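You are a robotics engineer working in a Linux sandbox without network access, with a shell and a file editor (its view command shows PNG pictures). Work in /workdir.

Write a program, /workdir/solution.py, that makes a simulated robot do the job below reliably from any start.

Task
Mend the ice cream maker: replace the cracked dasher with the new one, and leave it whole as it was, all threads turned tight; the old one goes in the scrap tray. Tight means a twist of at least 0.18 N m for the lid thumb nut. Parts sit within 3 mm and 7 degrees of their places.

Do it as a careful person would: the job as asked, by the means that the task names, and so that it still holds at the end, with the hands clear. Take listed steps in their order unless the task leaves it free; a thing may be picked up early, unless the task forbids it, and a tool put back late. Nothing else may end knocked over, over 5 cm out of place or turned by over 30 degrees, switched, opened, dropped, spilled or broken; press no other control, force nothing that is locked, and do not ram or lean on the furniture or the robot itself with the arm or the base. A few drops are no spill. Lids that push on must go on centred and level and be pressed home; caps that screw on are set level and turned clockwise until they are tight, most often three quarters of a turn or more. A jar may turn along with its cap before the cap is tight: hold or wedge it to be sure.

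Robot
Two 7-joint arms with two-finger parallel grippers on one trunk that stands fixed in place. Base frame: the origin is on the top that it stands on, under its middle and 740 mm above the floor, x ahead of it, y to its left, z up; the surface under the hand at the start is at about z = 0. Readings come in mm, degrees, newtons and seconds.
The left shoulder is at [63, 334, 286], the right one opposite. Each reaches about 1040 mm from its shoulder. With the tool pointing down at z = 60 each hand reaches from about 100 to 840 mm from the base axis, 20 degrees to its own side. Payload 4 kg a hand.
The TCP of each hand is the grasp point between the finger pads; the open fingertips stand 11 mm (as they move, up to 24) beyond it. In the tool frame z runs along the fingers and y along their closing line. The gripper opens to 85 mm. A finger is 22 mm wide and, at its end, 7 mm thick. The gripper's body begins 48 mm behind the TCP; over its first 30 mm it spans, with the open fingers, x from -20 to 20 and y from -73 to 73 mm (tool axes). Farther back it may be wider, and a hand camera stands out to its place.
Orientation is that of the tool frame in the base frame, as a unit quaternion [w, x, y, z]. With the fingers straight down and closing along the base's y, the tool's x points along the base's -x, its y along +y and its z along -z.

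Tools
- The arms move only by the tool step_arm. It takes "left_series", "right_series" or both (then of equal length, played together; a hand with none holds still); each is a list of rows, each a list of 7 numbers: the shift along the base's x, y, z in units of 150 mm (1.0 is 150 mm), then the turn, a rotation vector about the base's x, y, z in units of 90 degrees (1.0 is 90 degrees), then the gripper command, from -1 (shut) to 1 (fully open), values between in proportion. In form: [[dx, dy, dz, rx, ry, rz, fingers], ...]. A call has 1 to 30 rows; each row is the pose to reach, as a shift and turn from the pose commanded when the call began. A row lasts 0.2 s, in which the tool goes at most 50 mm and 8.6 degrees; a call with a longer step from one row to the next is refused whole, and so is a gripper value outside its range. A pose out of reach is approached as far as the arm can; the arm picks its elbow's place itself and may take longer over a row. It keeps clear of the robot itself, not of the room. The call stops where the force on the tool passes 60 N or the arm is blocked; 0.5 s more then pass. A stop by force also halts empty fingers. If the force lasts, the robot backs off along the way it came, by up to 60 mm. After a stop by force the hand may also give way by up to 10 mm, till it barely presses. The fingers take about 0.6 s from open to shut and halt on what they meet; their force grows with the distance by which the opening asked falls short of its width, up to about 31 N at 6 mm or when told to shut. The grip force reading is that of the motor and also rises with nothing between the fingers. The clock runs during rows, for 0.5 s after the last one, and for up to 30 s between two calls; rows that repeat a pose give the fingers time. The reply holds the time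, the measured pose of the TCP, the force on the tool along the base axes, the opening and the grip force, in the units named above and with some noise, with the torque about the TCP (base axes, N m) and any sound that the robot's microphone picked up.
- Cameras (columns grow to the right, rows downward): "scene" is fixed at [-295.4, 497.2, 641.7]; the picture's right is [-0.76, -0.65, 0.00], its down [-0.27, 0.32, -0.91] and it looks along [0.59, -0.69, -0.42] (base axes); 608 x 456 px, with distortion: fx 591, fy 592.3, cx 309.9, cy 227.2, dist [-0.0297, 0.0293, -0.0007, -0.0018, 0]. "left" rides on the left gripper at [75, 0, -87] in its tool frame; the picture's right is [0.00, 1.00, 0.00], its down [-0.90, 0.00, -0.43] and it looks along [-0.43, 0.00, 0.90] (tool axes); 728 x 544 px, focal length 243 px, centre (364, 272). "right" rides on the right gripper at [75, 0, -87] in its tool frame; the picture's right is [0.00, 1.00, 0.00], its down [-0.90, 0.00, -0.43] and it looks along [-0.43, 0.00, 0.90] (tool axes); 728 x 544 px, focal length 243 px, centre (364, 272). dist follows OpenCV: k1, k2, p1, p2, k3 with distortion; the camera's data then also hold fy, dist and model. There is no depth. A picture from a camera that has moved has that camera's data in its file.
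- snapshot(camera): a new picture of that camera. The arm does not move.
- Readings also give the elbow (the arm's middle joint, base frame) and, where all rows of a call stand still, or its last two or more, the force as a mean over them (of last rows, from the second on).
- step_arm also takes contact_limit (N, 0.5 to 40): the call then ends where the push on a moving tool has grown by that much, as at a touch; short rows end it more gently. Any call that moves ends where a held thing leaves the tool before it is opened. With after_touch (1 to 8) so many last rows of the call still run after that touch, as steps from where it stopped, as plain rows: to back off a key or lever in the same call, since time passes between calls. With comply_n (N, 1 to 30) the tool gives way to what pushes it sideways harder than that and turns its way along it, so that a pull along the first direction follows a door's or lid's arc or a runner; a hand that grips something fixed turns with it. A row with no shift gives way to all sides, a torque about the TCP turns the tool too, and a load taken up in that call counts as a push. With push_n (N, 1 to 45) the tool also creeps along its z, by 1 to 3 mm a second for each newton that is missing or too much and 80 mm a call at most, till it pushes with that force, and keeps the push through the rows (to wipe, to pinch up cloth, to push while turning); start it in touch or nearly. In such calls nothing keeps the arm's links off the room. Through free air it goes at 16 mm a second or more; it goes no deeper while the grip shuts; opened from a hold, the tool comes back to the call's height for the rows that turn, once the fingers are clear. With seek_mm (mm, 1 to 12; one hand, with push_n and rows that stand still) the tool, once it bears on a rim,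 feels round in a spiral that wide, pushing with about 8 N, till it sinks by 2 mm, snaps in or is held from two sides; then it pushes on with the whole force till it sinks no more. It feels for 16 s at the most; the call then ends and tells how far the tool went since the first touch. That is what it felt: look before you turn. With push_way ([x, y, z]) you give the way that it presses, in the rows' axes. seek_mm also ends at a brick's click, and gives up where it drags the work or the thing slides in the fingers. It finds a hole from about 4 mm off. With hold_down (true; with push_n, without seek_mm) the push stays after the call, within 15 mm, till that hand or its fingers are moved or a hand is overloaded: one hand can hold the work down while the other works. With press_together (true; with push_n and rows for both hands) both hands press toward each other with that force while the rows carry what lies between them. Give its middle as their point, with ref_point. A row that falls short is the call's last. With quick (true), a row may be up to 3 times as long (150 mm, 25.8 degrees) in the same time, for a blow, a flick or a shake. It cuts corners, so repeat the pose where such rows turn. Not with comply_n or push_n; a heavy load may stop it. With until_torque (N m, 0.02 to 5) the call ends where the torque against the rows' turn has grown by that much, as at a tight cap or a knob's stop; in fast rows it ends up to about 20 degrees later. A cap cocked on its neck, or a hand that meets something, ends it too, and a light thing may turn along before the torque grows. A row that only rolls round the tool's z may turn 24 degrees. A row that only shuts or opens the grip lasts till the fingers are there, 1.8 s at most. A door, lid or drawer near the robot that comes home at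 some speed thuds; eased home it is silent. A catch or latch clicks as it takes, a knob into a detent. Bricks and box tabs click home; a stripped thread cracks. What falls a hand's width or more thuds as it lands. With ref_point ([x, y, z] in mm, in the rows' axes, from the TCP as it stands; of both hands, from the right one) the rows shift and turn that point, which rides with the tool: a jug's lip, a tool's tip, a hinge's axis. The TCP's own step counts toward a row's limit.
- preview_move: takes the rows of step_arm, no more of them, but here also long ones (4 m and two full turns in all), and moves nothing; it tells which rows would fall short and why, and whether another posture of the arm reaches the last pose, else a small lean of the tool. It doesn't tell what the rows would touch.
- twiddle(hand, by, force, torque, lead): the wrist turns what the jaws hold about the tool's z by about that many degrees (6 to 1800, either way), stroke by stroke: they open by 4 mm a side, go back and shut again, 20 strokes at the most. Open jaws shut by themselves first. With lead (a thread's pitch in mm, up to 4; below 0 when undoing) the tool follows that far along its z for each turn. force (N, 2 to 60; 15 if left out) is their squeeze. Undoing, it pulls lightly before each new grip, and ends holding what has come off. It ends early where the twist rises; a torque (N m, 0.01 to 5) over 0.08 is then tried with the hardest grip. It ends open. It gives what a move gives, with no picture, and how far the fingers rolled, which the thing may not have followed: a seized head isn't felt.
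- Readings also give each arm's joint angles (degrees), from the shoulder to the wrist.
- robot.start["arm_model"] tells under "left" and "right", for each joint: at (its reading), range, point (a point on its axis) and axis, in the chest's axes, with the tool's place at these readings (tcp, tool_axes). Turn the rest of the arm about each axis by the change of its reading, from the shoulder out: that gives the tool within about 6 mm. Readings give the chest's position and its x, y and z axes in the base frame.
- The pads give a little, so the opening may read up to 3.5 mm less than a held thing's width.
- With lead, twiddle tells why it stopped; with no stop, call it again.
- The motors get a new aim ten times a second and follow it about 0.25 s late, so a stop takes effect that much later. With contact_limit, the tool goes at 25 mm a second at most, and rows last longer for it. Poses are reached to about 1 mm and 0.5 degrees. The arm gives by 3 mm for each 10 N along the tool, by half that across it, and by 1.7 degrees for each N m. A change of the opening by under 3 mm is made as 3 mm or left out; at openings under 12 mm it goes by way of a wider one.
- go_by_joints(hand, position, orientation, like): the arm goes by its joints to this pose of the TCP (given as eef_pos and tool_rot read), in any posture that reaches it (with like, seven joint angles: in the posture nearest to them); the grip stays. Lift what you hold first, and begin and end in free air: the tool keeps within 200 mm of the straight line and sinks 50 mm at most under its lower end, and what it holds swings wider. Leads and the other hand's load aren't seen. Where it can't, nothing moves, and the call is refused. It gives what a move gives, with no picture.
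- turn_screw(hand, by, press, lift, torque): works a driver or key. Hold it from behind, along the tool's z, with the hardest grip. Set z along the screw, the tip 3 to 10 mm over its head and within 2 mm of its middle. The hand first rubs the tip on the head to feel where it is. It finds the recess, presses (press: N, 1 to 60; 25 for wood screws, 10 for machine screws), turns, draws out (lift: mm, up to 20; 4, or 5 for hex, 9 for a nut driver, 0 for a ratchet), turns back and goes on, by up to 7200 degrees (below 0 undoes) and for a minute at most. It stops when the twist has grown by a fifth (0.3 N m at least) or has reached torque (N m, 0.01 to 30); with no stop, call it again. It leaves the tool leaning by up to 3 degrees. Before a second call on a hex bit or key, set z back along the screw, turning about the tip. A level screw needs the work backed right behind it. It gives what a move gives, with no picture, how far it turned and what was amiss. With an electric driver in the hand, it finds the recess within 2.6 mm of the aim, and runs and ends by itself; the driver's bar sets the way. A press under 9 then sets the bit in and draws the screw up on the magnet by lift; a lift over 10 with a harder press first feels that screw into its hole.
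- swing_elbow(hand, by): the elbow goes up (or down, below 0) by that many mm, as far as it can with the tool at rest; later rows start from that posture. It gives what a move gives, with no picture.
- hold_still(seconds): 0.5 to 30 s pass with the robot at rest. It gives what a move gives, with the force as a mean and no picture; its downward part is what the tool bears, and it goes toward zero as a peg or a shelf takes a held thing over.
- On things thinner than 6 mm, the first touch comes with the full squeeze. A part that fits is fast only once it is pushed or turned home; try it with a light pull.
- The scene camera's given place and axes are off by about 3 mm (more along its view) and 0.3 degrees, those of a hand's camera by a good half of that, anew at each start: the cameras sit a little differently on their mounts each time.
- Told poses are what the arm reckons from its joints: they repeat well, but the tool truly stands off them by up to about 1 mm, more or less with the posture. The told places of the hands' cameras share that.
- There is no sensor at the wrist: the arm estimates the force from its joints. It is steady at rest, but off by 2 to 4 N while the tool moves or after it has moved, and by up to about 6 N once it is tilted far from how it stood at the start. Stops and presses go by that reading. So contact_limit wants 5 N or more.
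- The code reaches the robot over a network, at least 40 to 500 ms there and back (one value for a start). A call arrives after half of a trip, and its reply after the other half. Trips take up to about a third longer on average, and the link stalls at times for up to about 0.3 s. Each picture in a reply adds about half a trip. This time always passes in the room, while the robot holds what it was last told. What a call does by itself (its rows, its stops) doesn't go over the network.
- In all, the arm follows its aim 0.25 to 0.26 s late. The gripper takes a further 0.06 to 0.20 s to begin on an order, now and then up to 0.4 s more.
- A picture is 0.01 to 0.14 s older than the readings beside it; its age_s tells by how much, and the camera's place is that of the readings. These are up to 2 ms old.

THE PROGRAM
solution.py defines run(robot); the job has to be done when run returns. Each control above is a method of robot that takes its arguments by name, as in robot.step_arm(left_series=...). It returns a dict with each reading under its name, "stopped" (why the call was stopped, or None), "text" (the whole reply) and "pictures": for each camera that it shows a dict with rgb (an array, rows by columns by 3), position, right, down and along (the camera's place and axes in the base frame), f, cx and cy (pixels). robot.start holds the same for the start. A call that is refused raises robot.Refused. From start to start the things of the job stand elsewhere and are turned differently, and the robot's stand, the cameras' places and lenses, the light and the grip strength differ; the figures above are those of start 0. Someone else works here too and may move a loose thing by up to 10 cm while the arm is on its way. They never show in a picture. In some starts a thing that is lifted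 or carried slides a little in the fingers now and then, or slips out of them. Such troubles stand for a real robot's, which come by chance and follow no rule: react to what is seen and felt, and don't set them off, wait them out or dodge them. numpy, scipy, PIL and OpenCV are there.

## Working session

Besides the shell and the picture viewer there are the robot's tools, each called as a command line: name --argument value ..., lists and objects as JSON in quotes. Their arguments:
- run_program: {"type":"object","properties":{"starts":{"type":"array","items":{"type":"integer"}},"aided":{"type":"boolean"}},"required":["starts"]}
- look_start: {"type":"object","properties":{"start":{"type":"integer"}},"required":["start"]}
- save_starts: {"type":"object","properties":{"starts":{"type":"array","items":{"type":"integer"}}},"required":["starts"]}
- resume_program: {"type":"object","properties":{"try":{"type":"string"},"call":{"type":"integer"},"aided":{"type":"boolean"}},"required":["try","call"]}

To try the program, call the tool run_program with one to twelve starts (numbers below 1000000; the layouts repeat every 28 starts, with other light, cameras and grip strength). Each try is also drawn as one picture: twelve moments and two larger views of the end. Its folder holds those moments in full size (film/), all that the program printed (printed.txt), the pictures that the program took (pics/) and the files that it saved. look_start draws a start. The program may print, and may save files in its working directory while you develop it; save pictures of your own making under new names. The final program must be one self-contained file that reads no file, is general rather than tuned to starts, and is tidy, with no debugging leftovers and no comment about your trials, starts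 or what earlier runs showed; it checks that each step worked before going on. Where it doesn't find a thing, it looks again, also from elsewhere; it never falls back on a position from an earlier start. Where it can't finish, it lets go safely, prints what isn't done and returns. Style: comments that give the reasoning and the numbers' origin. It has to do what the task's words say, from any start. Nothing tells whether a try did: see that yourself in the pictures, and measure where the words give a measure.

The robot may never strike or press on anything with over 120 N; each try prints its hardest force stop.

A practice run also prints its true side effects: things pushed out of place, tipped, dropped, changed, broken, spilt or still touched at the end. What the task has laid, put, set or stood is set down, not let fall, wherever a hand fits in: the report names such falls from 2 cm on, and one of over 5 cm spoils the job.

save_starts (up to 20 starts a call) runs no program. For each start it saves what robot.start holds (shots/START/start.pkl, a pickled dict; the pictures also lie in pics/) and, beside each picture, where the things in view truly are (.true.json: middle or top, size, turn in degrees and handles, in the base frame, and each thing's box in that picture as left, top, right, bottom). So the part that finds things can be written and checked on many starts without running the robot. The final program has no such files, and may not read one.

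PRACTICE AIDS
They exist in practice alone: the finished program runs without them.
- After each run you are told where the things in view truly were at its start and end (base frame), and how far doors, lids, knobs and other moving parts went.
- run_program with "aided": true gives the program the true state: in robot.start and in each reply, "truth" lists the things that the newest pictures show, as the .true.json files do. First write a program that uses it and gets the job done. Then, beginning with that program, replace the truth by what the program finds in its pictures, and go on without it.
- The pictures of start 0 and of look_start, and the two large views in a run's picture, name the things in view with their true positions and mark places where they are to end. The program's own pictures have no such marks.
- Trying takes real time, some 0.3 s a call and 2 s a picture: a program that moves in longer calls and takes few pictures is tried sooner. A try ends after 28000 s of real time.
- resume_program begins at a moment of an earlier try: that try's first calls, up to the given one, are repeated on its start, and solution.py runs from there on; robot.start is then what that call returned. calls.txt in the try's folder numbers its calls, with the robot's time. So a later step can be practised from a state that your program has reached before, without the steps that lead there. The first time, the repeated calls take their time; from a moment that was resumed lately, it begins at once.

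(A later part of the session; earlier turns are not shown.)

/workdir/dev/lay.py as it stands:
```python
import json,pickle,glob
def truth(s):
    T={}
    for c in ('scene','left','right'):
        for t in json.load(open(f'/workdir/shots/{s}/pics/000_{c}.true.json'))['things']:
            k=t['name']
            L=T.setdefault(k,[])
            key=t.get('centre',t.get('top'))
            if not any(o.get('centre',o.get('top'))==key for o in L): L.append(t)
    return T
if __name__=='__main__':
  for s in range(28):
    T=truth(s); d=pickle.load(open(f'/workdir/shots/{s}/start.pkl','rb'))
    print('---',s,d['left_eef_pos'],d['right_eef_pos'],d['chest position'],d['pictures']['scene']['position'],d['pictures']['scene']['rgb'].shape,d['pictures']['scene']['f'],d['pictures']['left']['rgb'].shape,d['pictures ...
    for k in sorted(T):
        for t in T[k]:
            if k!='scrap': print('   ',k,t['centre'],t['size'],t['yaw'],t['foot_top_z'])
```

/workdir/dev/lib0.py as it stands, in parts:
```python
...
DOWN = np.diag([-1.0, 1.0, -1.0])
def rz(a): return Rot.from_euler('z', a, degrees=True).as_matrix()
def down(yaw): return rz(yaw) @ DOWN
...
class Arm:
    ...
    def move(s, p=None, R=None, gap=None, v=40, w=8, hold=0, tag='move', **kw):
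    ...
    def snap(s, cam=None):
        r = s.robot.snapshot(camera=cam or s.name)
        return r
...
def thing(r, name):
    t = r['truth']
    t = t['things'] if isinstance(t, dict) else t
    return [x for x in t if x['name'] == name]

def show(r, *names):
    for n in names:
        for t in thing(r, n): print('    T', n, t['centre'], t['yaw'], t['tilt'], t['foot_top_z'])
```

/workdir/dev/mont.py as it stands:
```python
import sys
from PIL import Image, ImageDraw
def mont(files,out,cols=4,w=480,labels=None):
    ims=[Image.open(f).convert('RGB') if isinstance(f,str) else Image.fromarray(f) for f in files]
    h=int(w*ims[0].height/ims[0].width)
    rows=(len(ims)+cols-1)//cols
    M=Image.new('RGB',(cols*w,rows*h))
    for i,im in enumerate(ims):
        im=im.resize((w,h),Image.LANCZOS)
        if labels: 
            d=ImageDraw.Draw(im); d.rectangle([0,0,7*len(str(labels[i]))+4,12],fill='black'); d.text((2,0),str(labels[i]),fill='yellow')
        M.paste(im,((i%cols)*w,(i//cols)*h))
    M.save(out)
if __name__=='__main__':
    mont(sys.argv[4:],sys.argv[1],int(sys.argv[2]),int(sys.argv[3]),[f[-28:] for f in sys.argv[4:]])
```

View /workdir/dev/m1.png

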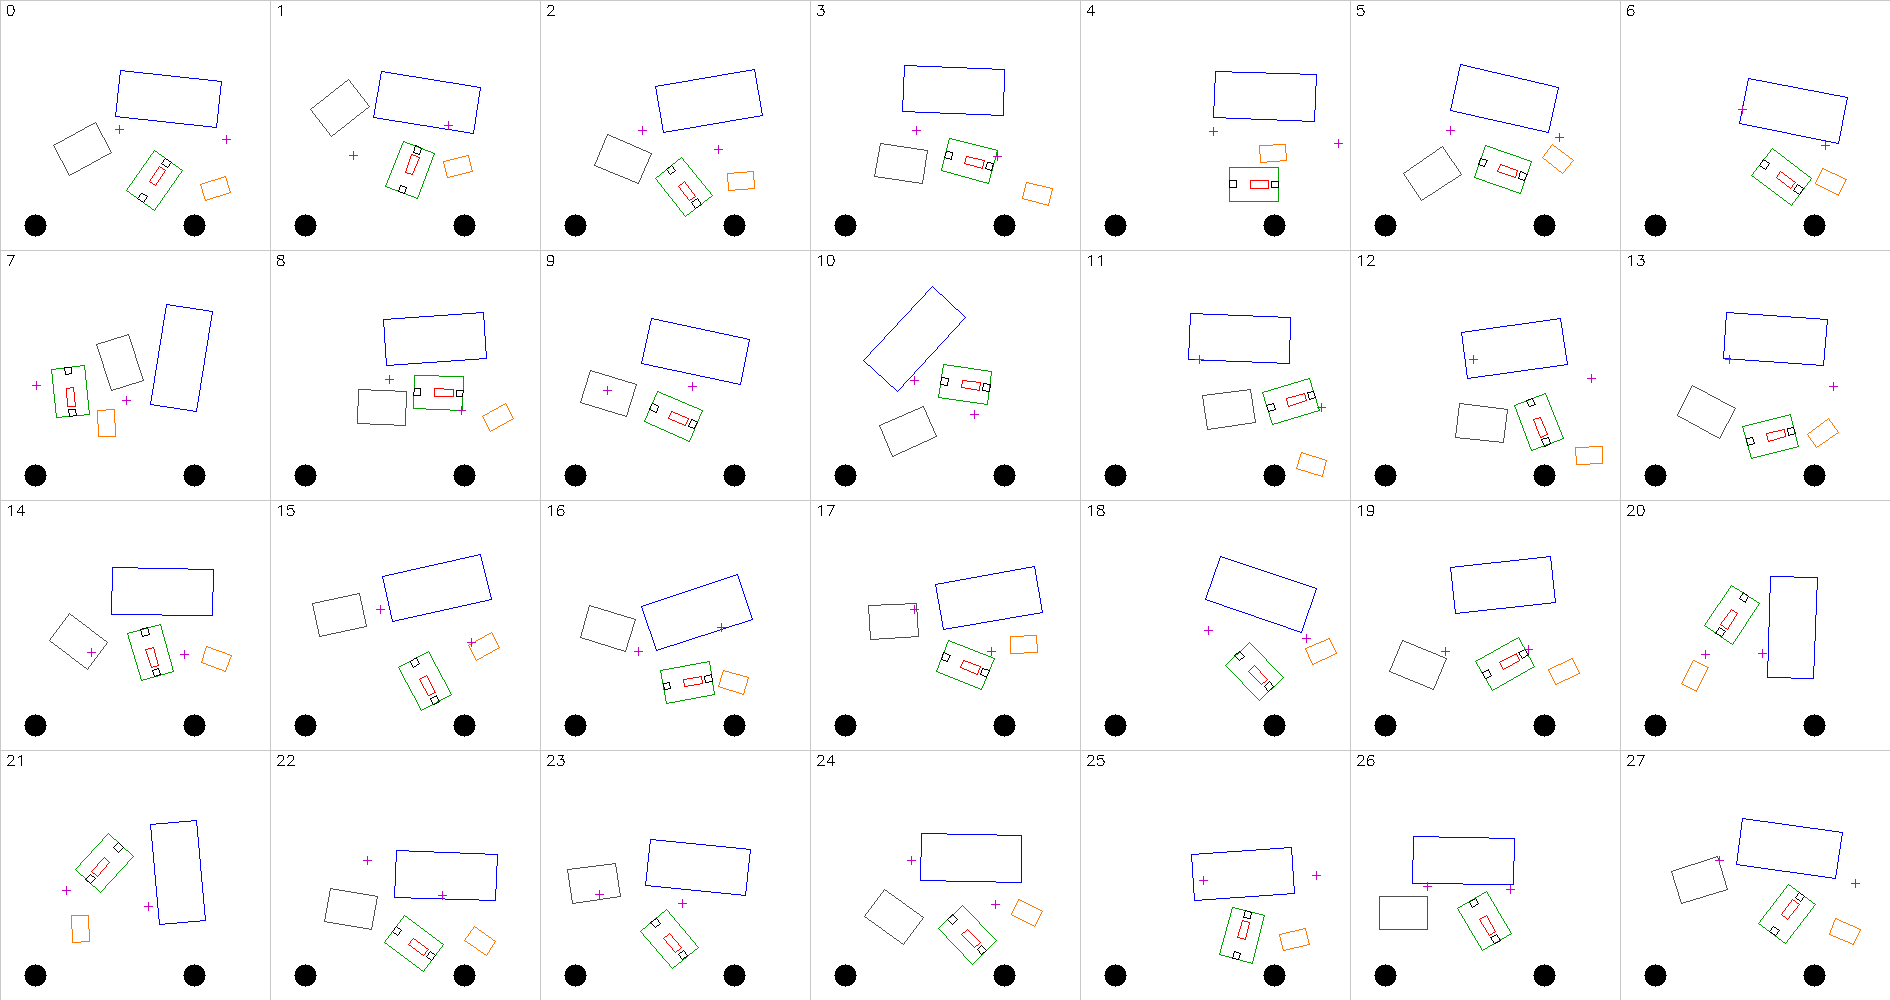

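View /workdir/dev/m2.png

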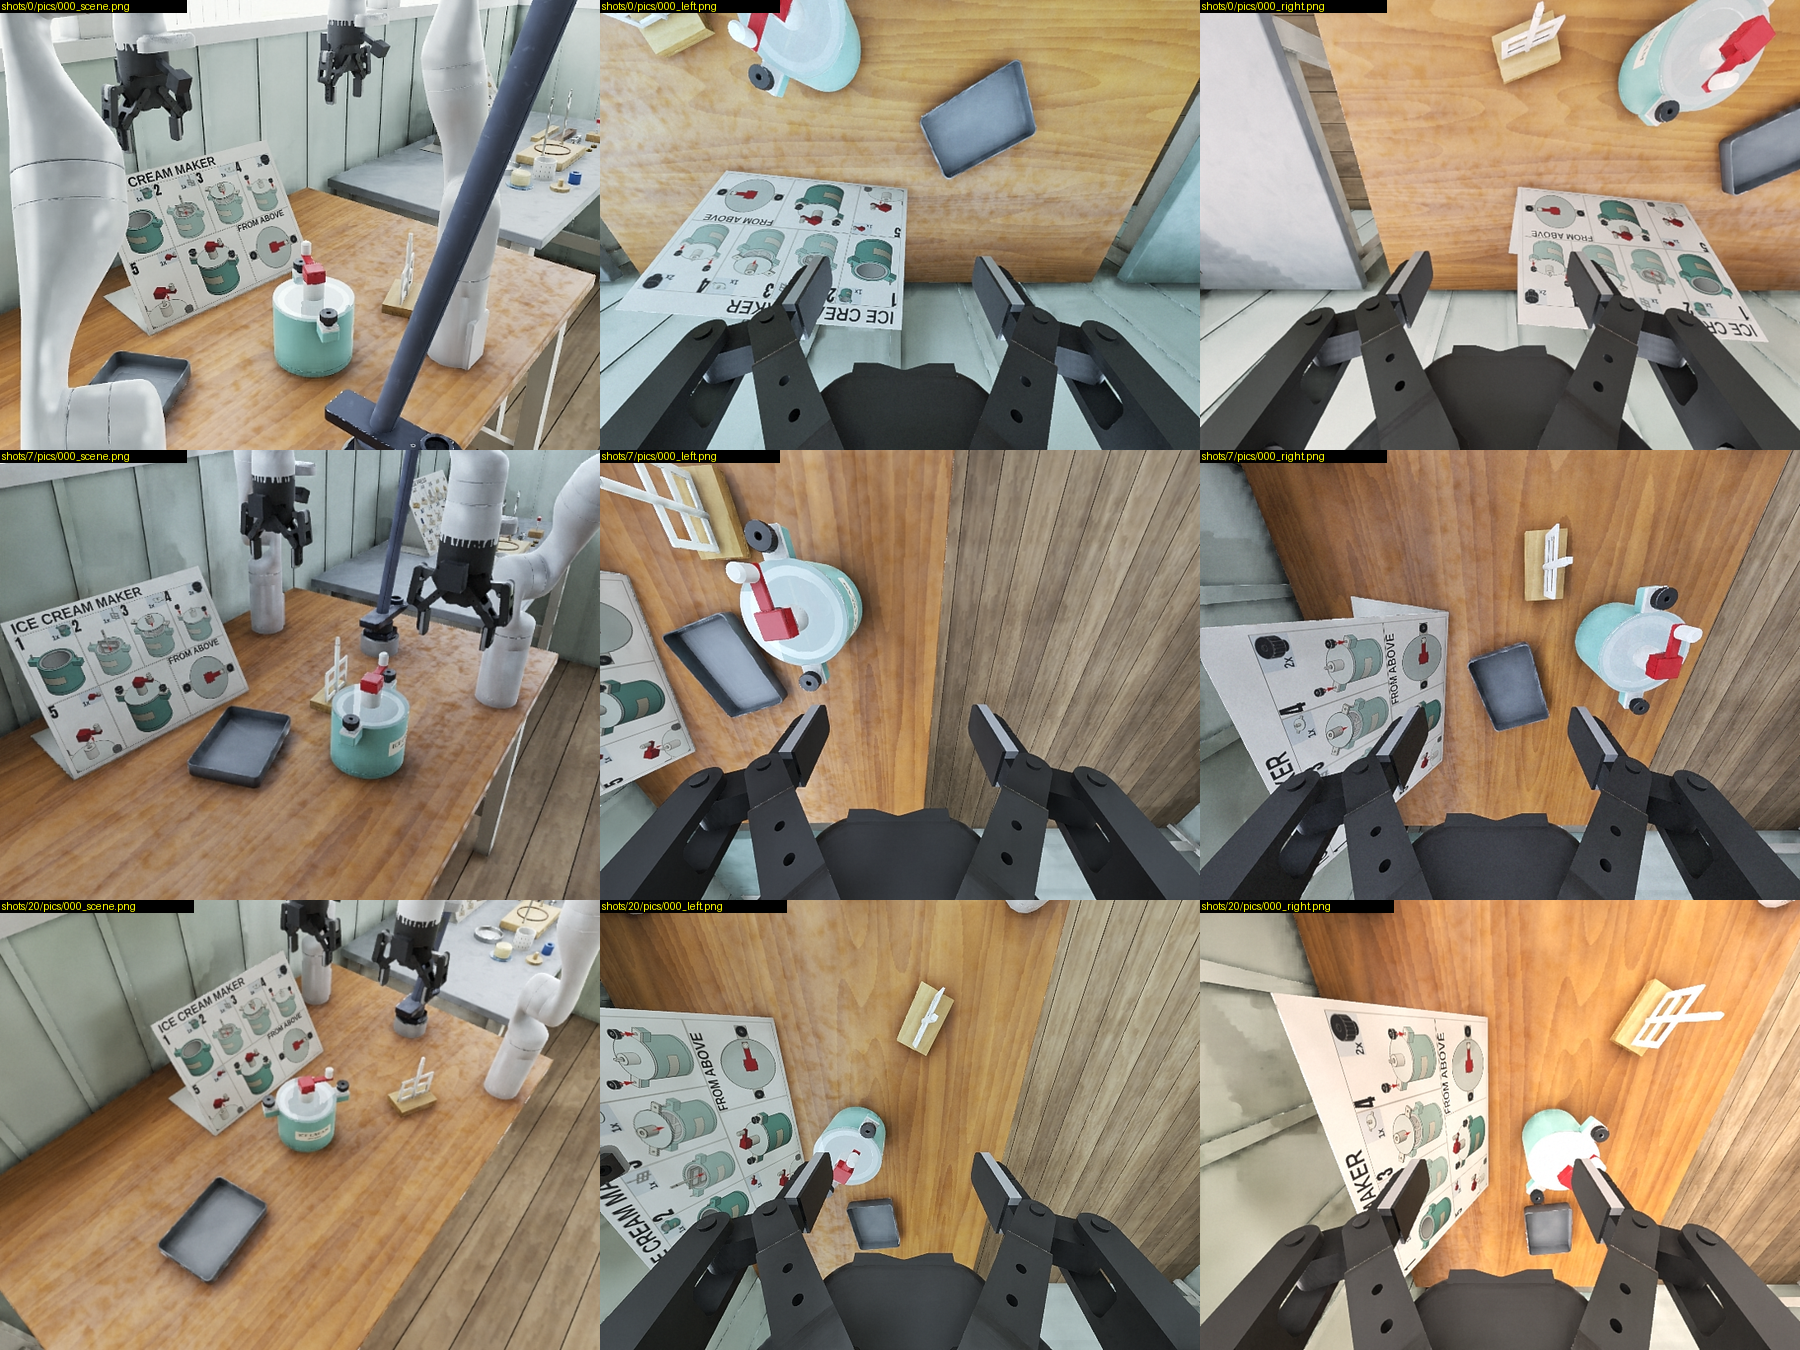

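```bash
cd /workdir; head -14 runs/004_start19/calls.txt | cut -c1-200; sed -n '100,150p' runs/007_start19/calls.txt | cut -c1-140; grep -v '^    T' runs/004_start19/printed.txt | head -9 | cut -c1-200; python3 - <<'E'
import sys; sys.path.insert(0,'dev')
from lay import *
for s in (4,6,18,20,21,25,9,10,23,26):
    T=truth(s); print(s,{k:[(t.get('centre',t.get('top')),t['yaw']) for t in T[k]] for k in('scrap','new dasher') if k in T})
E
```

```text
1 3.0 s step_arm
2 5.2 s step_arm
3 6.9 s step_arm
4 8.6 s step_arm
5 8.7 s snapshot
6 9.9 s step_arm
7 11.2 s step_arm
8 12.6 s step_arm
9 14.1 s step_arm
10 15.1 s step_arm
11 15.2 s snapshot
12 16.9 s step_arm
13 19.4 s step_arm
14 21.9 s step_arm
100 224.9 s step_arm
101 225.7 s step_arm
102 226.8 s step_arm
103 228.2 s step_arm
104 229.3 s step_arm
105 230.7 s step_arm
106 231.8 s step_arm
107 233.4 s step_arm
108 233.5 s snapshot
109 234.9 s step_arm
110 236.6 s step_arm
111 238.3 s step_arm
112 240.7 s step_arm
113 241.6 s step_arm
114 243.5 s step_arm
115 244.9 s step_arm
116 246.2 s step_arm
117 246.3 s snapshot
118 248.0 s step_arm
119 248.1 s snapshot
120 249.1 s step_arm
121 250.2 s step_arm
122 251.6 s step_arm
123 253.1 s step_arm
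124 254.9 s step_arm
125 255.6 s step_arm
126 255.7 s snapshot
127 257.7 s step_arm
128 259.8 s step_arm
129 261.3 s step_arm
130 261.4 s snapshot
131 262.8 s step_arm
132 264.1 s step_arm
133 264.1 s snapshot
134 265.7 s step_arm
135 267.4 s step_arm
136 268.4 s step_arm
137 268.4 s snapshot
138 269.7 s step_arm
139 269.8 s snapshot
140 271.0 s step_arm
141 271.1 s snapshot
142 272.5 s step_arm
143 273.9 s step_arm
144 273.9 s snapshot
move left t=3.0 p [300.  450.1 399.1] cp [300. 450. 400.] e [-0.3 -0.  -0.1] f [-0.1 -0.4 -0.6] tq [-0.05 -0.14  0.1 ] gap 85.2 gf 0.1 q [ 63 -24  58  97  20  96 175]   []
move right t=5.2 p [ 317.9 -167.8  299.4] cp [ 317.  -167.6  300. ] e [ -0.4  -0.1 -60.8] f [ 1.1 -0.6 -0.5] tq [0.08 0.19 0.09] gap 85.2 gf 0.0 q [113  -3  80 109   3  72  85]   []
move right t=6.9 p [ 317.5 -167.8  178.7] cp [ 317.  -167.6  179. ] e [ -0.3  -0.  -60.8] f [0.2 0.8 0.3] tq [-0.06  0.    0.07] gap 55.2 gf 0.2 q [ 88  18  70 124 -21  52 114]   []
shut right t=8.6 p [ 317.4 -167.9  178.4] cp [ 317.  -167.6  179. ] e [ -0.3  -0.  -60.8] f [0.  1.  0.6] tq [-0.08 -0.02  0.06] gap 32.0 gf 32.3 q [ 88  18  70 124 -21  52 114]   []
move right t=9.9 p [ 317.8 -167.9  181.4] cp [ 317.  -167.6  182. ] e [ -0.3  -0.  -60.8] f [0.5 0.7 0.5] tq [ 0.09  0.07 -0.08] gap 32.0 gf 32.9 q [ 88  17  70 124 -21  52 113]   []
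move right t=11.2 p [ 317.3 -167.8  185.9] cp [ 317.  -167.6  186. ] e [ -0.3  -0.  -60.8] f [0.7 0.5 0.4] tq [ 0.01  0.04 -0.14] gap 32.0 gf 33.3 q [ 89  17  70 123 -20  53 112]   []
move right t=12.6 p [ 316.5 -168.   191.8] cp [ 317.  -167.6  192. ] e [ -0.3  -0.  -60.8] f [ 2.   0.2 -0.3] tq [ 0.1   0.15 -0.09] gap 32.0 gf 32.8 q [ 90  16  71 123 -19  54 111]   []
move right t=14.1 p [ 317.6 -168.1  200. ] cp [ 317.  -167.6  200. ] e [ -0.3  -0.  -60.8] f [ 1.1 -0.5 -0.7] tq [ 0.07  0.06 -0.05] gap 32.0 gf 33.0 q [ 91  15  72 122 -17  55 109]   []
move right t=15.1 p [ 317.  -167.6  259.8] cp [ 317.  -167.6  260. ] e [ -0.3  -0.  -60.7] f [ 1.4  0.8 -0.9] tq [ 0.07  0.18 -0.01] gap 32.0 gf 32.4 q [105   6  80 114  -6  65  97]   []
4 {'scrap': [([253.0, 105.0, 4.0], -94.0)], 'new dasher': [([362.0, -325.0, 82.0], -87.0)]}
6 {'scrap': [([291.0, 178.0, 4.0], -65.0)], 'new dasher': [([242.0, -398.0, 82.0], -115.0)]}
18 {'scrap': [([357.0, 132.0, 4.0], -59.0)], 'new dasher': [([370.0, -525.0, 82.0], -67.0)]}
20 {'scrap': [([854.0, 37.0, 4.0], -173.0)], 'new dasher': [([268.0, 167.0, 82.0], 154.0)]}
21 {'scrap': [([827.0, -2.0, 4.0], 176.0)], 'new dasher': [([256.0, 144.0, 82.0], -178.0)]}
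25 {'scrap': [([241.0, 42.0, 4.0], -101.0)], 'new dasher': [([211.0, -415.0, 82.0], -76.0)]}
9 {'scrap': [([403.0, 193.0, 4.0], -107.0)], 'new dasher': [([196.0, -417.0, 82.0], -110.0)]}
10 {'scrap': [([245.0, 71.0, 4.0], -66.0)], 'new dasher': [([451.0, -497.0, 82.0], -74.0)]}
23 {'scrap': [([445.0, 254.0, 4.0], -82.0)], 'new dasher': [([313.0, -368.0, 82.0], -93.0)]}
26 {'scrap': [([321.0, 256.0, 4.0], -90.0)], 'new dasher': [([189.0, -380.0, 82.0], -127.0)]}
```

```bash
cd /workdir; grep -v '^    T' runs/007_start19/printed.txt | tail -32 | cut -c1-150 | head -20; cat > dev/t6.py <<'E'
def brief(s, tag):
    if tag=='move': return
    extra = [l for l in s.r['text'].split('\n') if not l.startswith(('left_', 'right_', 'chest', 'clock', 'left joints','right joints'))]
    print(tag,'t=%.0f'%s.r['clock'], s.p, 'f', s.f, 'gap', s.gap, [x[:260] for x in extra if 'contact' not in x and 'touch' not in x or 'seek' in tag])
Arm.say=brief
def run(robot):
    L, R = Arm(robot,'left'), Arm(robot,'right')
    c=np.array([317,-167.6,0.]); y=-60.6
    for dx,dy,dyaw in [(0,0,0),(1,0,0),(2,0,0),(3,0,0),(-1,0,0),(-2,0,0),(0,1.5,0),(0,-1.5,0),(0,0,6),(0,0,12),(0,0,-12),(0,0,0)]:
        p=c+rz(y)@[dx,dy,0]
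        R.move(p+[0,0,201],down(y+dyaw))
        R.move(p+[0,0,175],v=2,contact_limit=6,tag='down %s'%[dx,dy,dyaw])
        if dyaw: show(R.snap(),'cracked dasher','ice cream crank')
        R.move(p+[0,0,201])
    for dx,dy in [(3,0),(-2,2)]:
        p=c+rz(y)@[dx,dy,0]
        R.move(p+[0,0,201],down(y))
        R.move(p+[0,0,175],v=2,contact_limit=6,tag='down %s'%[dx,dy])
        R.move(hold=3,push_n=8,seek_mm=5,tag='seek')
        show(R.snap(),'cracked dasher','ice cream crank','ice cream tub')
        R.move(R.cp*[1,1,0]+[0,0,201])
E
cat dev/lib0.py dev/t6.py > solution.py
```

```text
move right t=228.2 p [273.6 -90.6 151.7] cp [273.7 -91.  152. ] e [ -0.1  -0.  139.8] f [ 0.6  0.8 -0.8] tq [0.06 0.08 0.12] gap 40.0 gf 0.0 q [ 48  1
shut right t=229.3 p [273.5 -90.7 151.9] cp [273.7 -91.  152. ] e [  0.   -0.1 140. ] f [ 0.   0.4 -0.4] tq [0.01 0.09 0.09] gap 28.0 gf 32.4 q [ 48  
move right t=230.7 p [273.9 -90.5 151.9] cp [273.7 -91.  152.1] e [   0.     0.  -174.8] f [ 0.9 -0.8  0.4] tq [0.21 0.02 0.04] gap 28.0 gf 32.4 q [ 4
pull 1110 right t=231.8 p [273.6 -91.  155. ] cp [273.7 -91.  154.6] e [   0.     0.  -175.1] f [ 0.3 -0.3 -0.7] tq [0.21 0.05 0.01] gap 28.0 gf 32.3 
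move right t=233.4 p [273.6 -91.2 175.6] cp [273.7 -91.  175. ] e [   0.     0.  -175.1] f [ 0.9  0.2 -0.7] tq [-0.04  0.2  -0.1 ] gap 28.0 gf 32.7 q 
move right t=234.9 p [273.8 -91.1 230.7] cp [273.7 -91.  230. ] e [   0.2   -0.1 -150. ] f [ 1.3  0.6 -1.5] tq [-0.03  0.23 -0.11] gap 28.0 gf 32.8 q 
move right t=236.6 p [ 450.3 -141.1  230. ] cp [ 450. -140.  230.] e [   0.2   -0.1 -150.1] f [-0.4  0.4 -0.1] tq [-0.04 -0.15  0.  ] gap 28.0 gf 32.9
move right t=238.3 p [ 450.1 -139.8   39.7] cp [ 450. -140.   40.] e [   0.2   -0.1 -150. ] f [ 1.4  0.  -1.1] tq [0.15 0.08 0.07] gap 28.0 gf 32.5 q 
move right t=240.7 p [ 450.2 -140.4   28.1] cp [ 450.2 -140.4   28.1] e [   0.2   -0.1 -150.1] f [ 0.8 -0.2 -1.1] tq [0.04 0.18 0.06] gap 28.0 gf 32.6
move right t=241.6 p [ 450.2 -140.4   28. ] cp [ 450.2 -140.4   28.1] e [   0.2   -0.1 -150.1] f [ 1.   0.  -1.2] tq [0.04 0.16 0.06] gap 45.5 gf 0.0 
move right t=243.5 p [ 449.5 -139.3  230.3] cp [ 450. -140.  230.] e [   0.1    0.1 -150.1] f [ 1.2  0.3 -0.7] tq [0.17 0.16 0.02] gap 45.5 gf 0.0 q [
move right t=244.9 p [ 316.  -167.5  229.5] cp [ 317.  -167.6  230. ] e [  -0.     0.4 -150.6] f [ 1.6  0.6 -1. ] tq [0.11 0.2  0.02] gap 60.5 gf 0.0 
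move right t=246.2 p [ 316.5 -167.1  151.9] cp [ 317.  -167.6  152. ] e [  -0.1    0.1 -150.5] f [ 1.2 -0.1 -0.2] tq [0.04 0.17 0.12] gap 60.5 gf 0.2 
shut right t=248.0 p [ 316.2 -167.1  152. ] cp [ 317.  -167.6  152. ] e [  -0.1    0.1 -150.5] f [0.6 0.  0.6] tq [-0.27 -0.09  0.04] gap 36.0 gf 32.6
move right t=249.1 p [ 316.3 -167.2  154.4] cp [ 317.  -167.6  155. ] e [  -0.1    0.1 -150.5] f [ 0.8 -0.3 -2. ] tq [ 0.31 -0.04  0.09] gap 36.0 gf 3
move right t=250.2 p [ 316.5 -166.9  160.3] cp [ 317.  -167.6  160. ] e [  -0.1    0.1 -150.5] f [ 0.4 -0.3 -2.4] tq [ 0.09  0.11 -0.03] gap 36.0 gf 3
move right t=251.6 p [ 316.7 -167.3  169.7] cp [ 317.  -167.6  170. ] e [  -0.1    0.1 -150.5] f [ 0.8 -0.2 -3.2] tq [ 0.05  0.12 -0.17] gap 36.0 gf 3
move right t=253.1 p [ 316.6 -167.4  185.2] cp [ 317.  -167.6  185. ] e [  -0.1    0.1 -150.5] f [ 1.2  0.3 -2. ] tq [ 0.03  0.21 -0.18] gap 36.0 gf 3
move right t=254.9 p [ 317.3 -167.7  205.3] cp [ 317.  -167.6  205. ] e [  -0.1    0.1 -150.5] f [-0.3  0.7 -2.2] tq [-0.02 -0.03 -0.09] gap 36.0 gf 3
move right t=255.6 p [ 316.3 -167.5  240.6] cp [ 317.  -167.6  240. ] e [  -0.1    0.1 -150.5] f [ 0.5  1.6 -3.1] tq [-0.18  0.01 -0.09] gap 36.0 gf 3
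```

resume_program --try "004_start19" --call 9 --aided true

```text
start 19: the program ran to its end; ended at 84 s after 49 calls; force stops 0; side effects: ic crank is still touched; picture: runs/011_start19/film.png
truly, at the start (base frame, mm): ice cream tub middle [317.0, -168.0, 68.0], turned -61.0 degrees; new dasher middle [285.0, -412.0, 82.0], turned -65.0 degrees; ice cream lid middle [317.0, -168.0, 134.0], turned -61.0 degrees; ice cream crank middle [328.0, -187.0, 176.0], turned -61.0 degrees; lid thumb nut middle [274.0, -91.0, 132.0], turned -61.0 degrees; lid thumb nut middle [360.0, -244.0, 132.0], turned -61.0 degrees; cracked dasher middle [317.0, -168.0, 94.0], turned -61.0 degrees; scrap top [313.0, 196.0, 4.0], turned -112.0 degrees; scrap tray middle [313.0, 196.0, 15.0], turned -112.0 degrees; dasher holder middle [285.0, -412.0, 11.0], turned -65.0 degrees; ice cream leaflet middle [646.0, -158.0, 133.0], turned -84.0 degrees
truly, at the end (base frame, mm): ice cream tub middle [317.0, -168.0, 68.0], turned -61.0 degrees; new dasher middle [285.0, -412.0, 82.0], turned -65.0 degrees; ice cream lid middle [317.0, -168.0, 134.0], turned -61.0 degrees; ice cream crank middle [326.0, -187.0, 198.0], turned -61.0 degrees; lid thumb nut middle [274.0, -91.0, 132.0], turned -61.0 degrees; lid thumb nut middle [360.0, -244.0, 132.0], turned -61.0 degrees; cracked dasher middle [317.0, -168.0, 94.0], turned -61.0 degrees; scrap top [313.0, 196.0, 4.0], turned -112.0 degrees; dasher holder middle [285.0, -412.0, 11.0], turned -65.0 degrees; ice cream leaflet middle [646.0, -158.0, 133.0], turned -84.0 degrees; scrap tray middle [313.0, 196.0, 15.0], turned -112.0 degrees
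along as the tool got"]
    T cracked dasher [317.0, -167.0, 94.0] -61.0 0 [18.0, 170.0]
    T ice cream crank [330.0, -186.0, 176.0] -55.0 0 [153.0, 199.0]
down [0, 0, 12] t=51 [ 317.4 -167.2  193.8] f [0.8 0.7 0.6] gap 32.0 ["stopped in row 6 (right hand): the force on the tool changed by as much as was asked; the commanded pose now lies on the row's line, as far along as the tool got"]
    T cracked dasher [317.0, -167.0, 94.0] -60.0 1 [18.0, 170.0]
    T ice cream crank [333.0, -184.0, 191.0] -49.0 1 [167.0, 215.0]
down [0, 0, -12] t=55 [ 317.1 -168.2  193.9] f [ 0.9  0.2 -1.6] gap 32.0 ["stopped in row 6 (right hand): the force on the tool changed by as much as was asked; the commanded pose now lies on the row's line, as far along as the tool got"]
    T cracked dasher [317.0, -168.0, 94.0] -60.0 0 [18.0, 170.0]
    T ice cream crank [324.0, -189.0, 191.0] -73.0 1 [168.0, 215.0]
down [0, 0, 0] t=60 [ 316.6 -167.7  178.6] f [0.5 0.4 0.8] gap 32.0 ["stopped in row 13 (right hand): the force on the tool changed by as much as was asked; the commanded pose now lies on the row's line, as far along as the tool got"]
down [3, 0] t=63 [ 319.1 -169.7  195.4] f [ 1.4  0.2 -1. ] gap 32.0 ["stopped in row 6 (right hand): the force on the tool changed by as much as was asked; the commanded pose now lies on the row's line, as far along as the tool got"]
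seek t=71 [ 316.7 -168.3  178.5] f [ 1.9  0.1 -0.3] gap 32.0 ['the right tool went since the first touch: [-2.8, 1.3, -16.9]', 'stopped in row 4 (right hand): it sank and bears again, or is held from two sides; the commanded pose is now the measured one']
    T cracked dasher [317.0, -168.0, 94.0] -60.0 0 [18.0, 170.0]
    T ice cream crank [328.0, -187.0, 176.0] -61.0 0 [153.0, 199.0]
    T ice cream tub [317.0, -168.0, 68.0] -61.0 0 [0.0, 135.0]
down [-2, 2] t=74 [ 317.6 -164.5  195.5] f [0.4 0.8 1. ] gap 32.0 ["stopped in row 5 (right hand): the force on the tool changed by as much as was asked; the commanded pose now lies on the row's line, as far along as the tool got"]
seek t=83 [ 314.8 -168.2  178.5] f [0.2 1.2 1. ] gap 32.0 ['the right tool went since the first touch: [-3.8, -3.8, -16.9]', 'stopped in row 4 (right hand): it sank and bears again, or is held from two sides; the commanded pose is now the measured one']
    T cracked dasher [316.0, -168.0, 94.0] -61.0 1 [18.0, 171.0]
    T ice cream crank [326.0, -187.0, 176.0] -61.0 1 [153.0, 199.0]
    T ice cream tub [317.0, -168.0, 68.0] -61.0 0 [0.0, 135.0]
```

```bash
cd /workdir; grep ^down runs/011_start19/printed.txt | cut -c1-75; cat > dev/t7.py <<'E'
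def brief(s, tag):
    if tag=='move': return
    extra = [l for l in s.r['text'].split('\n') if not l.startswith(('left_', 'right_', 'chest', 'clock', 'left joints','right joints'))]
    print(tag,'t=%.0f'%s.r['clock'], s.p, 'f', s.f, 'gap', s.gap, [x[26:90] for x in extra if 'seek' in tag])
Arm.say=brief
def run(robot):
    L, R = Arm(robot,'left'), Arm(robot,'right')
    c=np.array([273.7,-91,0.]); y=-175
    for dx,dy in [(1.5,0),(0,2),(-2,-1),(0,-3),(-1,1)]:
        p=c+[dx,dy,0]
        R.move(p+[0,0,169],down(y))
        R.move(p+[0,0,148],v=2,contact_limit=6,tag='down %s'%[dx,dy])
        R.move(hold=3,push_n=8,seek_mm=4,tag='seek')
        t=R.snap(); print([(x['centre'],x['tilt']) for x in thing(t,'lid thumb nut')+thing(t,'ice cream tub')])
        R.move(R.cp*[1,1,0]+[0,0,169])
E
cat dev/lib0.py dev/t7.py > solution.py
```

```text
down [0, 0, 0] t=18 [ 316.5 -167.   178.8] f [ 1.4 -0.7  0.1] gap 32.0 ["st
down [1, 0, 0] t=23 [ 317.4 -168.8  178.5] f [0.4 1.1 0.6] gap 32.0 ["stopp
down [2, 0, 0] t=26 [ 318.3 -169.7  195.3] f [-0.7  1.   0.4] gap 32.0 ["st
down [3, 0, 0] t=29 [ 319.1 -170.   195.6] f [ 0.3  0.4 -1.1] gap 32.0 ["st
down [-1, 0, 0] t=32 [ 315.9 -165.8  195.6] f [-0.5 -0.5 -0.9] gap 32.0 ["s
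down [-2, 0, 0] t=35 [ 315.9 -166.1  195.6] f [-0.3 -0.1  0.1] gap 32.0 ["s
down [0, 1.5, 0] t=38 [ 318.5 -166.8  195.5] f [-0.8  0.  -0.2] gap 32.0 ["
down [0, -1.5, 0] t=43 [ 315.3 -168.6  178.7] f [-0.2 -0.8  1.2] gap 32.0 [
down [0, 0, 6] t=48 [ 317.  -167.8  178.6] f [-0.1  0.2  0.8] gap 32.0 ["st
down [0, 0, 12] t=51 [ 317.4 -167.2  193.8] f [0.8 0.7 0.6] gap 32.0 ["stop
down [0, 0, -12] t=55 [ 317.1 -168.2  193.9] f [ 0.9  0.2 -1.6] gap 32.0 ["
down [0, 0, 0] t=60 [ 316.6 -167.7  178.6] f [0.5 0.4 0.8] gap 32.0 ["stopp
down [3, 0] t=63 [ 319.1 -169.7  195.4] f [ 1.4  0.2 -1. ] gap 32.0 ["stopp
down [-2, 2] t=74 [ 317.6 -164.5  195.5] f [0.4 0.8 1. ] gap 32.0 ["stopped
```

resume_program --try "007_start19" --call 107 --aided true

```text
start 19: the program ran to its end; ended at 287 s after 25 calls; force stops 0; side effects: ic nut0 is still touched; picture: runs/012_start19/film.png
truly, at the start (base frame, mm): ice cream tub middle [317.0, -168.0, 68.0], turned -61.0 degrees; new dasher middle [285.0, -412.0, 82.0], turned -65.0 degrees; ice cream lid middle [317.0, -168.0, 134.0], turned -61.0 degrees; ice cream crank middle [328.0, -187.0, 176.0], turned -61.0 degrees; lid thumb nut middle [274.0, -91.0, 132.0], turned -61.0 degrees; lid thumb nut middle [360.0, -244.0, 132.0], turned -61.0 degrees; cracked dasher middle [317.0, -168.0, 94.0], turned -61.0 degrees; scrap top [313.0, 196.0, 4.0], turned -112.0 degrees; scrap tray middle [313.0, 196.0, 15.0], turned -112.0 degrees; dasher holder middle [285.0, -412.0, 11.0], turned -65.0 degrees; ice cream leaflet middle [646.0, -158.0, 133.0], turned -84.0 degrees
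truly, at the end (base frame, mm): ice cream tub middle [298.0, -145.0, 78.0], turned -60.0 degrees; new dasher middle [285.0, -412.0, 82.0], turned -65.0 degrees; ice cream lid middle [305.0, -154.0, 144.0], turned -60.0 degrees; ice cream crank middle [452.0, -340.0, 23.0], turned -61.0 degrees; lid thumb nut middle [262.0, -80.0, 160.0], turned -39.0 degrees; lid thumb nut middle [451.0, -230.0, 11.0], turned 17.0 degrees; cracked dasher middle [301.0, -149.0, 104.0], turned -60.0 degrees; scrap top [313.0, 196.0, 4.0], turned -112.0 degrees; scrap tray middle [313.0, 196.0, 15.0], turned -112.0 degrees; dasher holder middle [285.0, -412.0, 11.0], turned -65.0 degrees; ice cream leaflet middle [646.0, -158.0, 133.0], turned -84.0 degrees
down [1.5, 0] t=236 [274.9 -90.  161.9] f [ 0.6 -0.6  0.1] gap 28.0 []
seek t=242 [274.  -90.4 151.9] f [1.8 0.2 0.7] gap 27.5 ['the first touch: [-1.1, -0.3, -10.2]', 'nd): it sank and bears again, or is held from two sides; the com']
[([274.0, -90.0, 134.0], 0), ([451.0, -230.0, 11.0], 0), ([317.0, -167.0, 68.0], 0)]
down [0, 2] t=245 [273.6 -89.4 163. ] f [-0.5 -0.3  0. ] gap 28.0 []
seek t=253 [271.5 -84.6 151.8] f [-0.3 -0.5  1.4] gap 27.5 ['the first touch: [-2.4, 4.4, -11.2]', 'nd): it sank and bears again, or is held from two sides; the com']
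[([271.0, -85.0, 134.0], 0), ([451.0, -230.0, 11.0], 0), ([313.0, -162.0, 68.0], 0)]
down [-2, -1] t=257 [270.6 -89.  164.5] f [-3.6  4.3 -4.5] gap 27.5 []
seek t=260 [265.3 -78.3 151.8] f [ 0.4  0.7 -0.4] gap 27.2 ['the first touch: [-5.1, 6.6, -8.4]', 'nd): it sank and bears again, or is held from two sides; the com']
[([265.0, -79.0, 134.0], 0), ([451.0, -230.0, 11.0], 0), ([307.0, -156.0, 68.0], 0)]
down [0, -3] t=263 [271.3 -85.2 169.7] f [-1.2  2.2 -5.3] gap 27.5 []
seek t=266 [263.9 -68.8 151.9] f [ 0.9 -0.7 -0.9] gap 26.8 ['the first touch: [-6.9, 10.7, -12.7]', 'nd): it sank and bears again, or is held from two sides; the com']
[([263.0, -69.0, 134.0], 0), ([451.0, -230.0, 11.0], 0), ([303.0, -147.0, 68.0], 0)]
down [-1, 1] t=269 [270.2 -81.1 178.7] f [  1.3  -2.  -13.3] gap 28.0 []
seek t=286 [264.5 -88.2 183.6] f [ 0.9  2.  -9.4] gap 28.5 ['the first touch: [-6.1, -7.2, 4.6]']
[([263.0, -87.0, 165.0], 13), ([451.0, -230.0, 11.0], 0), ([298.0, -149.0, 80.0], 13)]
```

```bash
cd /workdir; cat > dev/t8.py <<'E'
def brief(s, tag):
    if tag=='move': return
    extra = [l for l in s.r['text'].split('\n') if not l.startswith(('left_', 'right_', 'chest', 'clock', 'left joints','right joints'))]
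    print(tag,'t=%.0f'%s.r['clock'], (rz(60.6)@(s.p-[316.2,-167.1,0])).round(1), Rot.from_matrix(s.R @ DOWN).as_euler('xyz', degrees=True).round(1), 'f', s.f, 'gap', s.gap, [x[26:90] for x in extra if 'seek' in tag])
Arm.say=brief
def tr(R,*n):
    t=R.snap(); print('     ',[(x['centre'],x['yaw'],x['tilt']) for k in n for x in thing(t,k)])
def run(robot):
    L, R = Arm(robot,'left'), Arm(robot,'right')
    c=np.array([316.2,-167.1,0.]); y=-150.5
    R.move(c+[0,0,212],down(y))
    for dx,dy,dyaw,z0 in [(0,0,0,210),(2,0,0,210),(0,3,0,210),(0,0,0,210),(0,0,.7,170),(0,0,1.4,170),(0,0,-.7,170),(0,0,-1.4,170),(1,0,0,170),(-1,0,0,170),(2,0,0,170),(0,0,0,170)]:
        p=c+rz(-60.6)@[dx,dy,0]
        R.move(R.cp*[1,1,0]+[0,0,z0])
        R.move(p+[0,0,z0],down(y+dyaw))
        R.move(p+[0,0,148],v=3,contact_limit=6,tag='down %s'%[dx,dy,dyaw])
    R.move(c+[0,0,240]); R.move([480,60,240]); R.move([480,60,50]); R.move([480,60,30],v=2,contact_limit=6,tag='table'); R.move(gap=85); R.move([480,60,130]); R.snap(); R.move([480,60,240])
    R.move(c+[0,0,240]); R.snap(); R.move(c+[0,0,165],gap=40); R.move(gap=0,tag='grip')
    for dx,dy,z0 in [(0,0,185),(1.5,0,185),(3,0,185),(0,2,185),(0,-3,185),(0,4,185),(0,0,275),(2,0,275),(4,0,275),(0,0,275)]:
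        p=c+rz(-60.6)@[dx,dy,0]
        R.move(R.cp*[1,1,0]+[0,0,z0],v=20)
        R.move(p+[0,0,z0],down(y))
        if z0>200: R.snap()
        R.move(p+[0,0,160],v=4,contact_limit=6,tag='down %s'%[dx,dy])
    tr(R,'cracked dasher','ice cream tub')
    R.move(c+rz(-60.6)@[0,5,165],v=1,contact_limit=6,tag='lean'); R.move(gap=30); R.move(c+[0,0,230]); tr(R,'cracked dasher','ice cream tub')
E
cat dev/lib0.py dev/t8.py > solution.py
```

```text
(no output)
```

resume_program --try "007_start19" --call 124 --aided true

```text
start 19: the program ran to its end; ended at 374 s after 88 calls; force stops 0; side effects: none; picture: runs/013_start19/film.png
truly, at the start (base frame, mm): ice cream tub middle [317.0, -168.0, 68.0], turned -61.0 degrees; new dasher middle [285.0, -412.0, 82.0], turned -65.0 degrees; ice cream lid middle [317.0, -168.0, 134.0], turned -61.0 degrees; ice cream crank middle [328.0, -187.0, 176.0], turned -61.0 degrees; lid thumb nut middle [274.0, -91.0, 132.0], turned -61.0 degrees; lid thumb nut middle [360.0, -244.0, 132.0], turned -61.0 degrees; cracked dasher middle [317.0, -168.0, 94.0], turned -61.0 degrees; scrap top [313.0, 196.0, 4.0], turned -112.0 degrees; scrap tray middle [313.0, 196.0, 15.0], turned -112.0 degrees; dasher holder middle [285.0, -412.0, 11.0], turned -65.0 degrees; ice cream leaflet middle [646.0, -158.0, 133.0], turned -84.0 degrees
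truly, at the end (base frame, mm): ice cream tub middle [317.0, -167.0, 68.0], turned -61.0 degrees; new dasher middle [285.0, -412.0, 82.0], turned -65.0 degrees; ice cream lid middle [480.0, 59.0, 19.0], turned -69.0 degrees; ice cream crank middle [452.0, -340.0, 23.0], turned -61.0 degrees; lid thumb nut middle [451.0, -141.0, 11.0], turned -2.0 degrees; lid thumb nut middle [451.0, -230.0, 11.0], turned 17.0 degrees; cracked dasher middle [318.0, -167.0, 94.0], turned -63.0 degrees; scrap top [313.0, 196.0, 4.0], turned -112.0 degrees; dasher holder middle [285.0, -412.0, 11.0], turned -65.0 degrees; ice cream leaflet middle [656.0, -162.0, 133.0], turned -86.0 degrees; scrap tray middle [313.0, 196.0, 15.0], turned -112.0 degrees
down [0, 0, 0] t=262 [ -0.5  -0.4 151.7] [  -0.1    0.3 -150.5] f [ 0.6  1.8 -0.9] gap 36.0 []
down [2, 0, 0] t=267 [  1.8   0.6 171.6] [  -0.2   -0.3 -150.6] f [ 0.8  0.5 -1.4] gap 36.0 []
down [0, 3, 0] t=272 [ -0.4   3.1 173.8] [   0.2   -0.1 -150.6] f [ 0.7  0.4 -1.6] gap 36.0 []
down [0, 0, 0] t=277 [  0.5  -0.2 173.3] [   0.1   -0.1 -150.6] f [-0.1 -0.6  1.4] gap 36.0 []
down [0, 0, 0.7] t=280 [ -0.    0.4 173.3] [  -0.1    0.3 -149.5] f [ 0.6 -0.5  0.2] gap 36.0 []
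down [0, 0, 1.4] t=282 [  0.1   0.  173.3] [  -0.1   -0.2 -149.1] f [ 0.4 -1.1  0.2] gap 36.0 []
down [0, 0, -0.7] t=285 [  0.    0.1 173.2] [   0.1    0.2 -151. ] f [ 0.9 -0.9 -1.2] gap 36.0 []
down [0, 0, -1.4] t=288 [ -0.1  -0.3 173.2] [  -0.    -0.1 -152.2] f [ 0.2 -0.6  0.2] gap 36.0 []
down [1, 0, 0] t=290 [  0.7  -0.5 173.1] [   0.1    0.2 -150.9] f [ 0.2 -0.5 -0.3] gap 35.5 []
down [-1, 0, 0] t=292 [ -0.3   0.6 172.9] [  -0.2   -0.4 -149.7] f [ 0.6 -1.1 -0.2] gap 35.5 []
down [2, 0, 0] t=295 [  1.   -0.5 172.8] [  -0.     0.4 -150.8] f [-0.4  0.2  0.4] gap 35.5 []
down [0, 0, 0] t=298 [  0.7   1.1 173.1] [   0.     0.1 -150.2] f [0.  0.6 0.3] gap 35.5 []
table t=305 [-117.2  253.2   37.5] [   0.3   -0.3 -150.3] f [1.2 1.  1. ] gap 35.5 []
grip t=315 [ -0.9   0.5 165.2] [  -0.    -0.1 -150.3] f [0.4 1.9 0.3] gap 10.0 []
down [0, 0] t=319 [ -0.8   0.7 165.2] [   0.     0.  -150.3] f [1.  0.5 0.8] gap 10.0 []
down [1.5, 0] t=322 [  1.4   0.1 165.2] [  -0.1    0.  -150.8] f [ 0.7  0.5 -0.3] gap 10.0 []
down [3, 0] t=326 [  3.5  -0.1 165.2] [  -0.4   -0.1 -150.3] f [-0.1  0.6  0.2] gap 10.0 []
down [0, 2] t=330 [ -0.2   1.6 165. ] [   0.     0.1 -150.3] f [0.3 1.5 1.9] gap 10.0 []
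down [0, -3] t=333 [ -0.6  -3.  165.2] [   0.4    0.  -150.8] f [1.1 0.5 0.5] gap 10.0 []
down [0, 4] t=337 [  0.3   4.1 165.1] [  -0.2    0.1 -150.5] f [1.2 1.8 0.1] gap 10.0 []
down [0, 0] t=347 [  0.3  -0.6 165.2] [  -0.1   -0.1 -150.5] f [0.8 0.7 0.2] gap 10.0 []
down [2, 0] t=356 [  1.5   0.3 164.9] [   0.2    0.3 -150.5] f [1.3 1.1 0.3] gap 10.0 []
down [4, 0] t=361 [  4.5   0.  244.2] [   0.1   -0.5 -150.3] f [ 1.5  0.5 -0.7] gap 10.0 []
down [0, 0] t=370 [ -0.2   0.5 164.7] [  -0.2    0.1 -150.5] f [ 0.8 -0.1  0.6] gap 10.0 []
      [([316.0, -167.0, 94.0], -63.0, 0), ([317.0, -167.0, 68.0], -61.0, 0)]
lean t=371 [ -0.    4.3 164.6] [  -0.     0.4 -150.9] f [ 0.1 -1.2  0. ] gap 10.0 []
      [([318.0, -167.0, 94.0], -63.0, 0), ([317.0, -167.0, 68.0], -61.0, 0)]
```

```bash
cd /workdir; ls runs/013_start19/pics/*.png runs/007_start19/pics/*.png | tail -32 | tr '\n' ' '; python3 dev/mont.py dev/m1.png 3 640 $(ls runs/013_start19/pics/*right.png | tail -7 | head -3) runs/007_start19/pics/{160,164,166}_right.png
```

```text
runs/007_start19/pics/132_right.png runs/007_start19/pics/142_right.png runs/007_start19/pics/145_right.png runs/007_start19/pics/152_right.png runs/007_start19/pics/157_right.png runs/007_start19/pics/160_right.png runs/007_start19/pics/164_right.png runs/007_start19/pics/166_right.png runs/007_start19/pics/168_right.png runs/007_start19/pics/171_right.png runs/013_start19/pics/200_right.png runs/013_start19/pics/204_right.png runs/013_start19/pics/228_right.png runs/013_start19/pics/233_right.png runs/013_start19/pics/237_right.png runs/013_start19/pics/241_right.png runs/013_start19/pics/244_right.png runs/013_start19/pics/248_right.png 
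```

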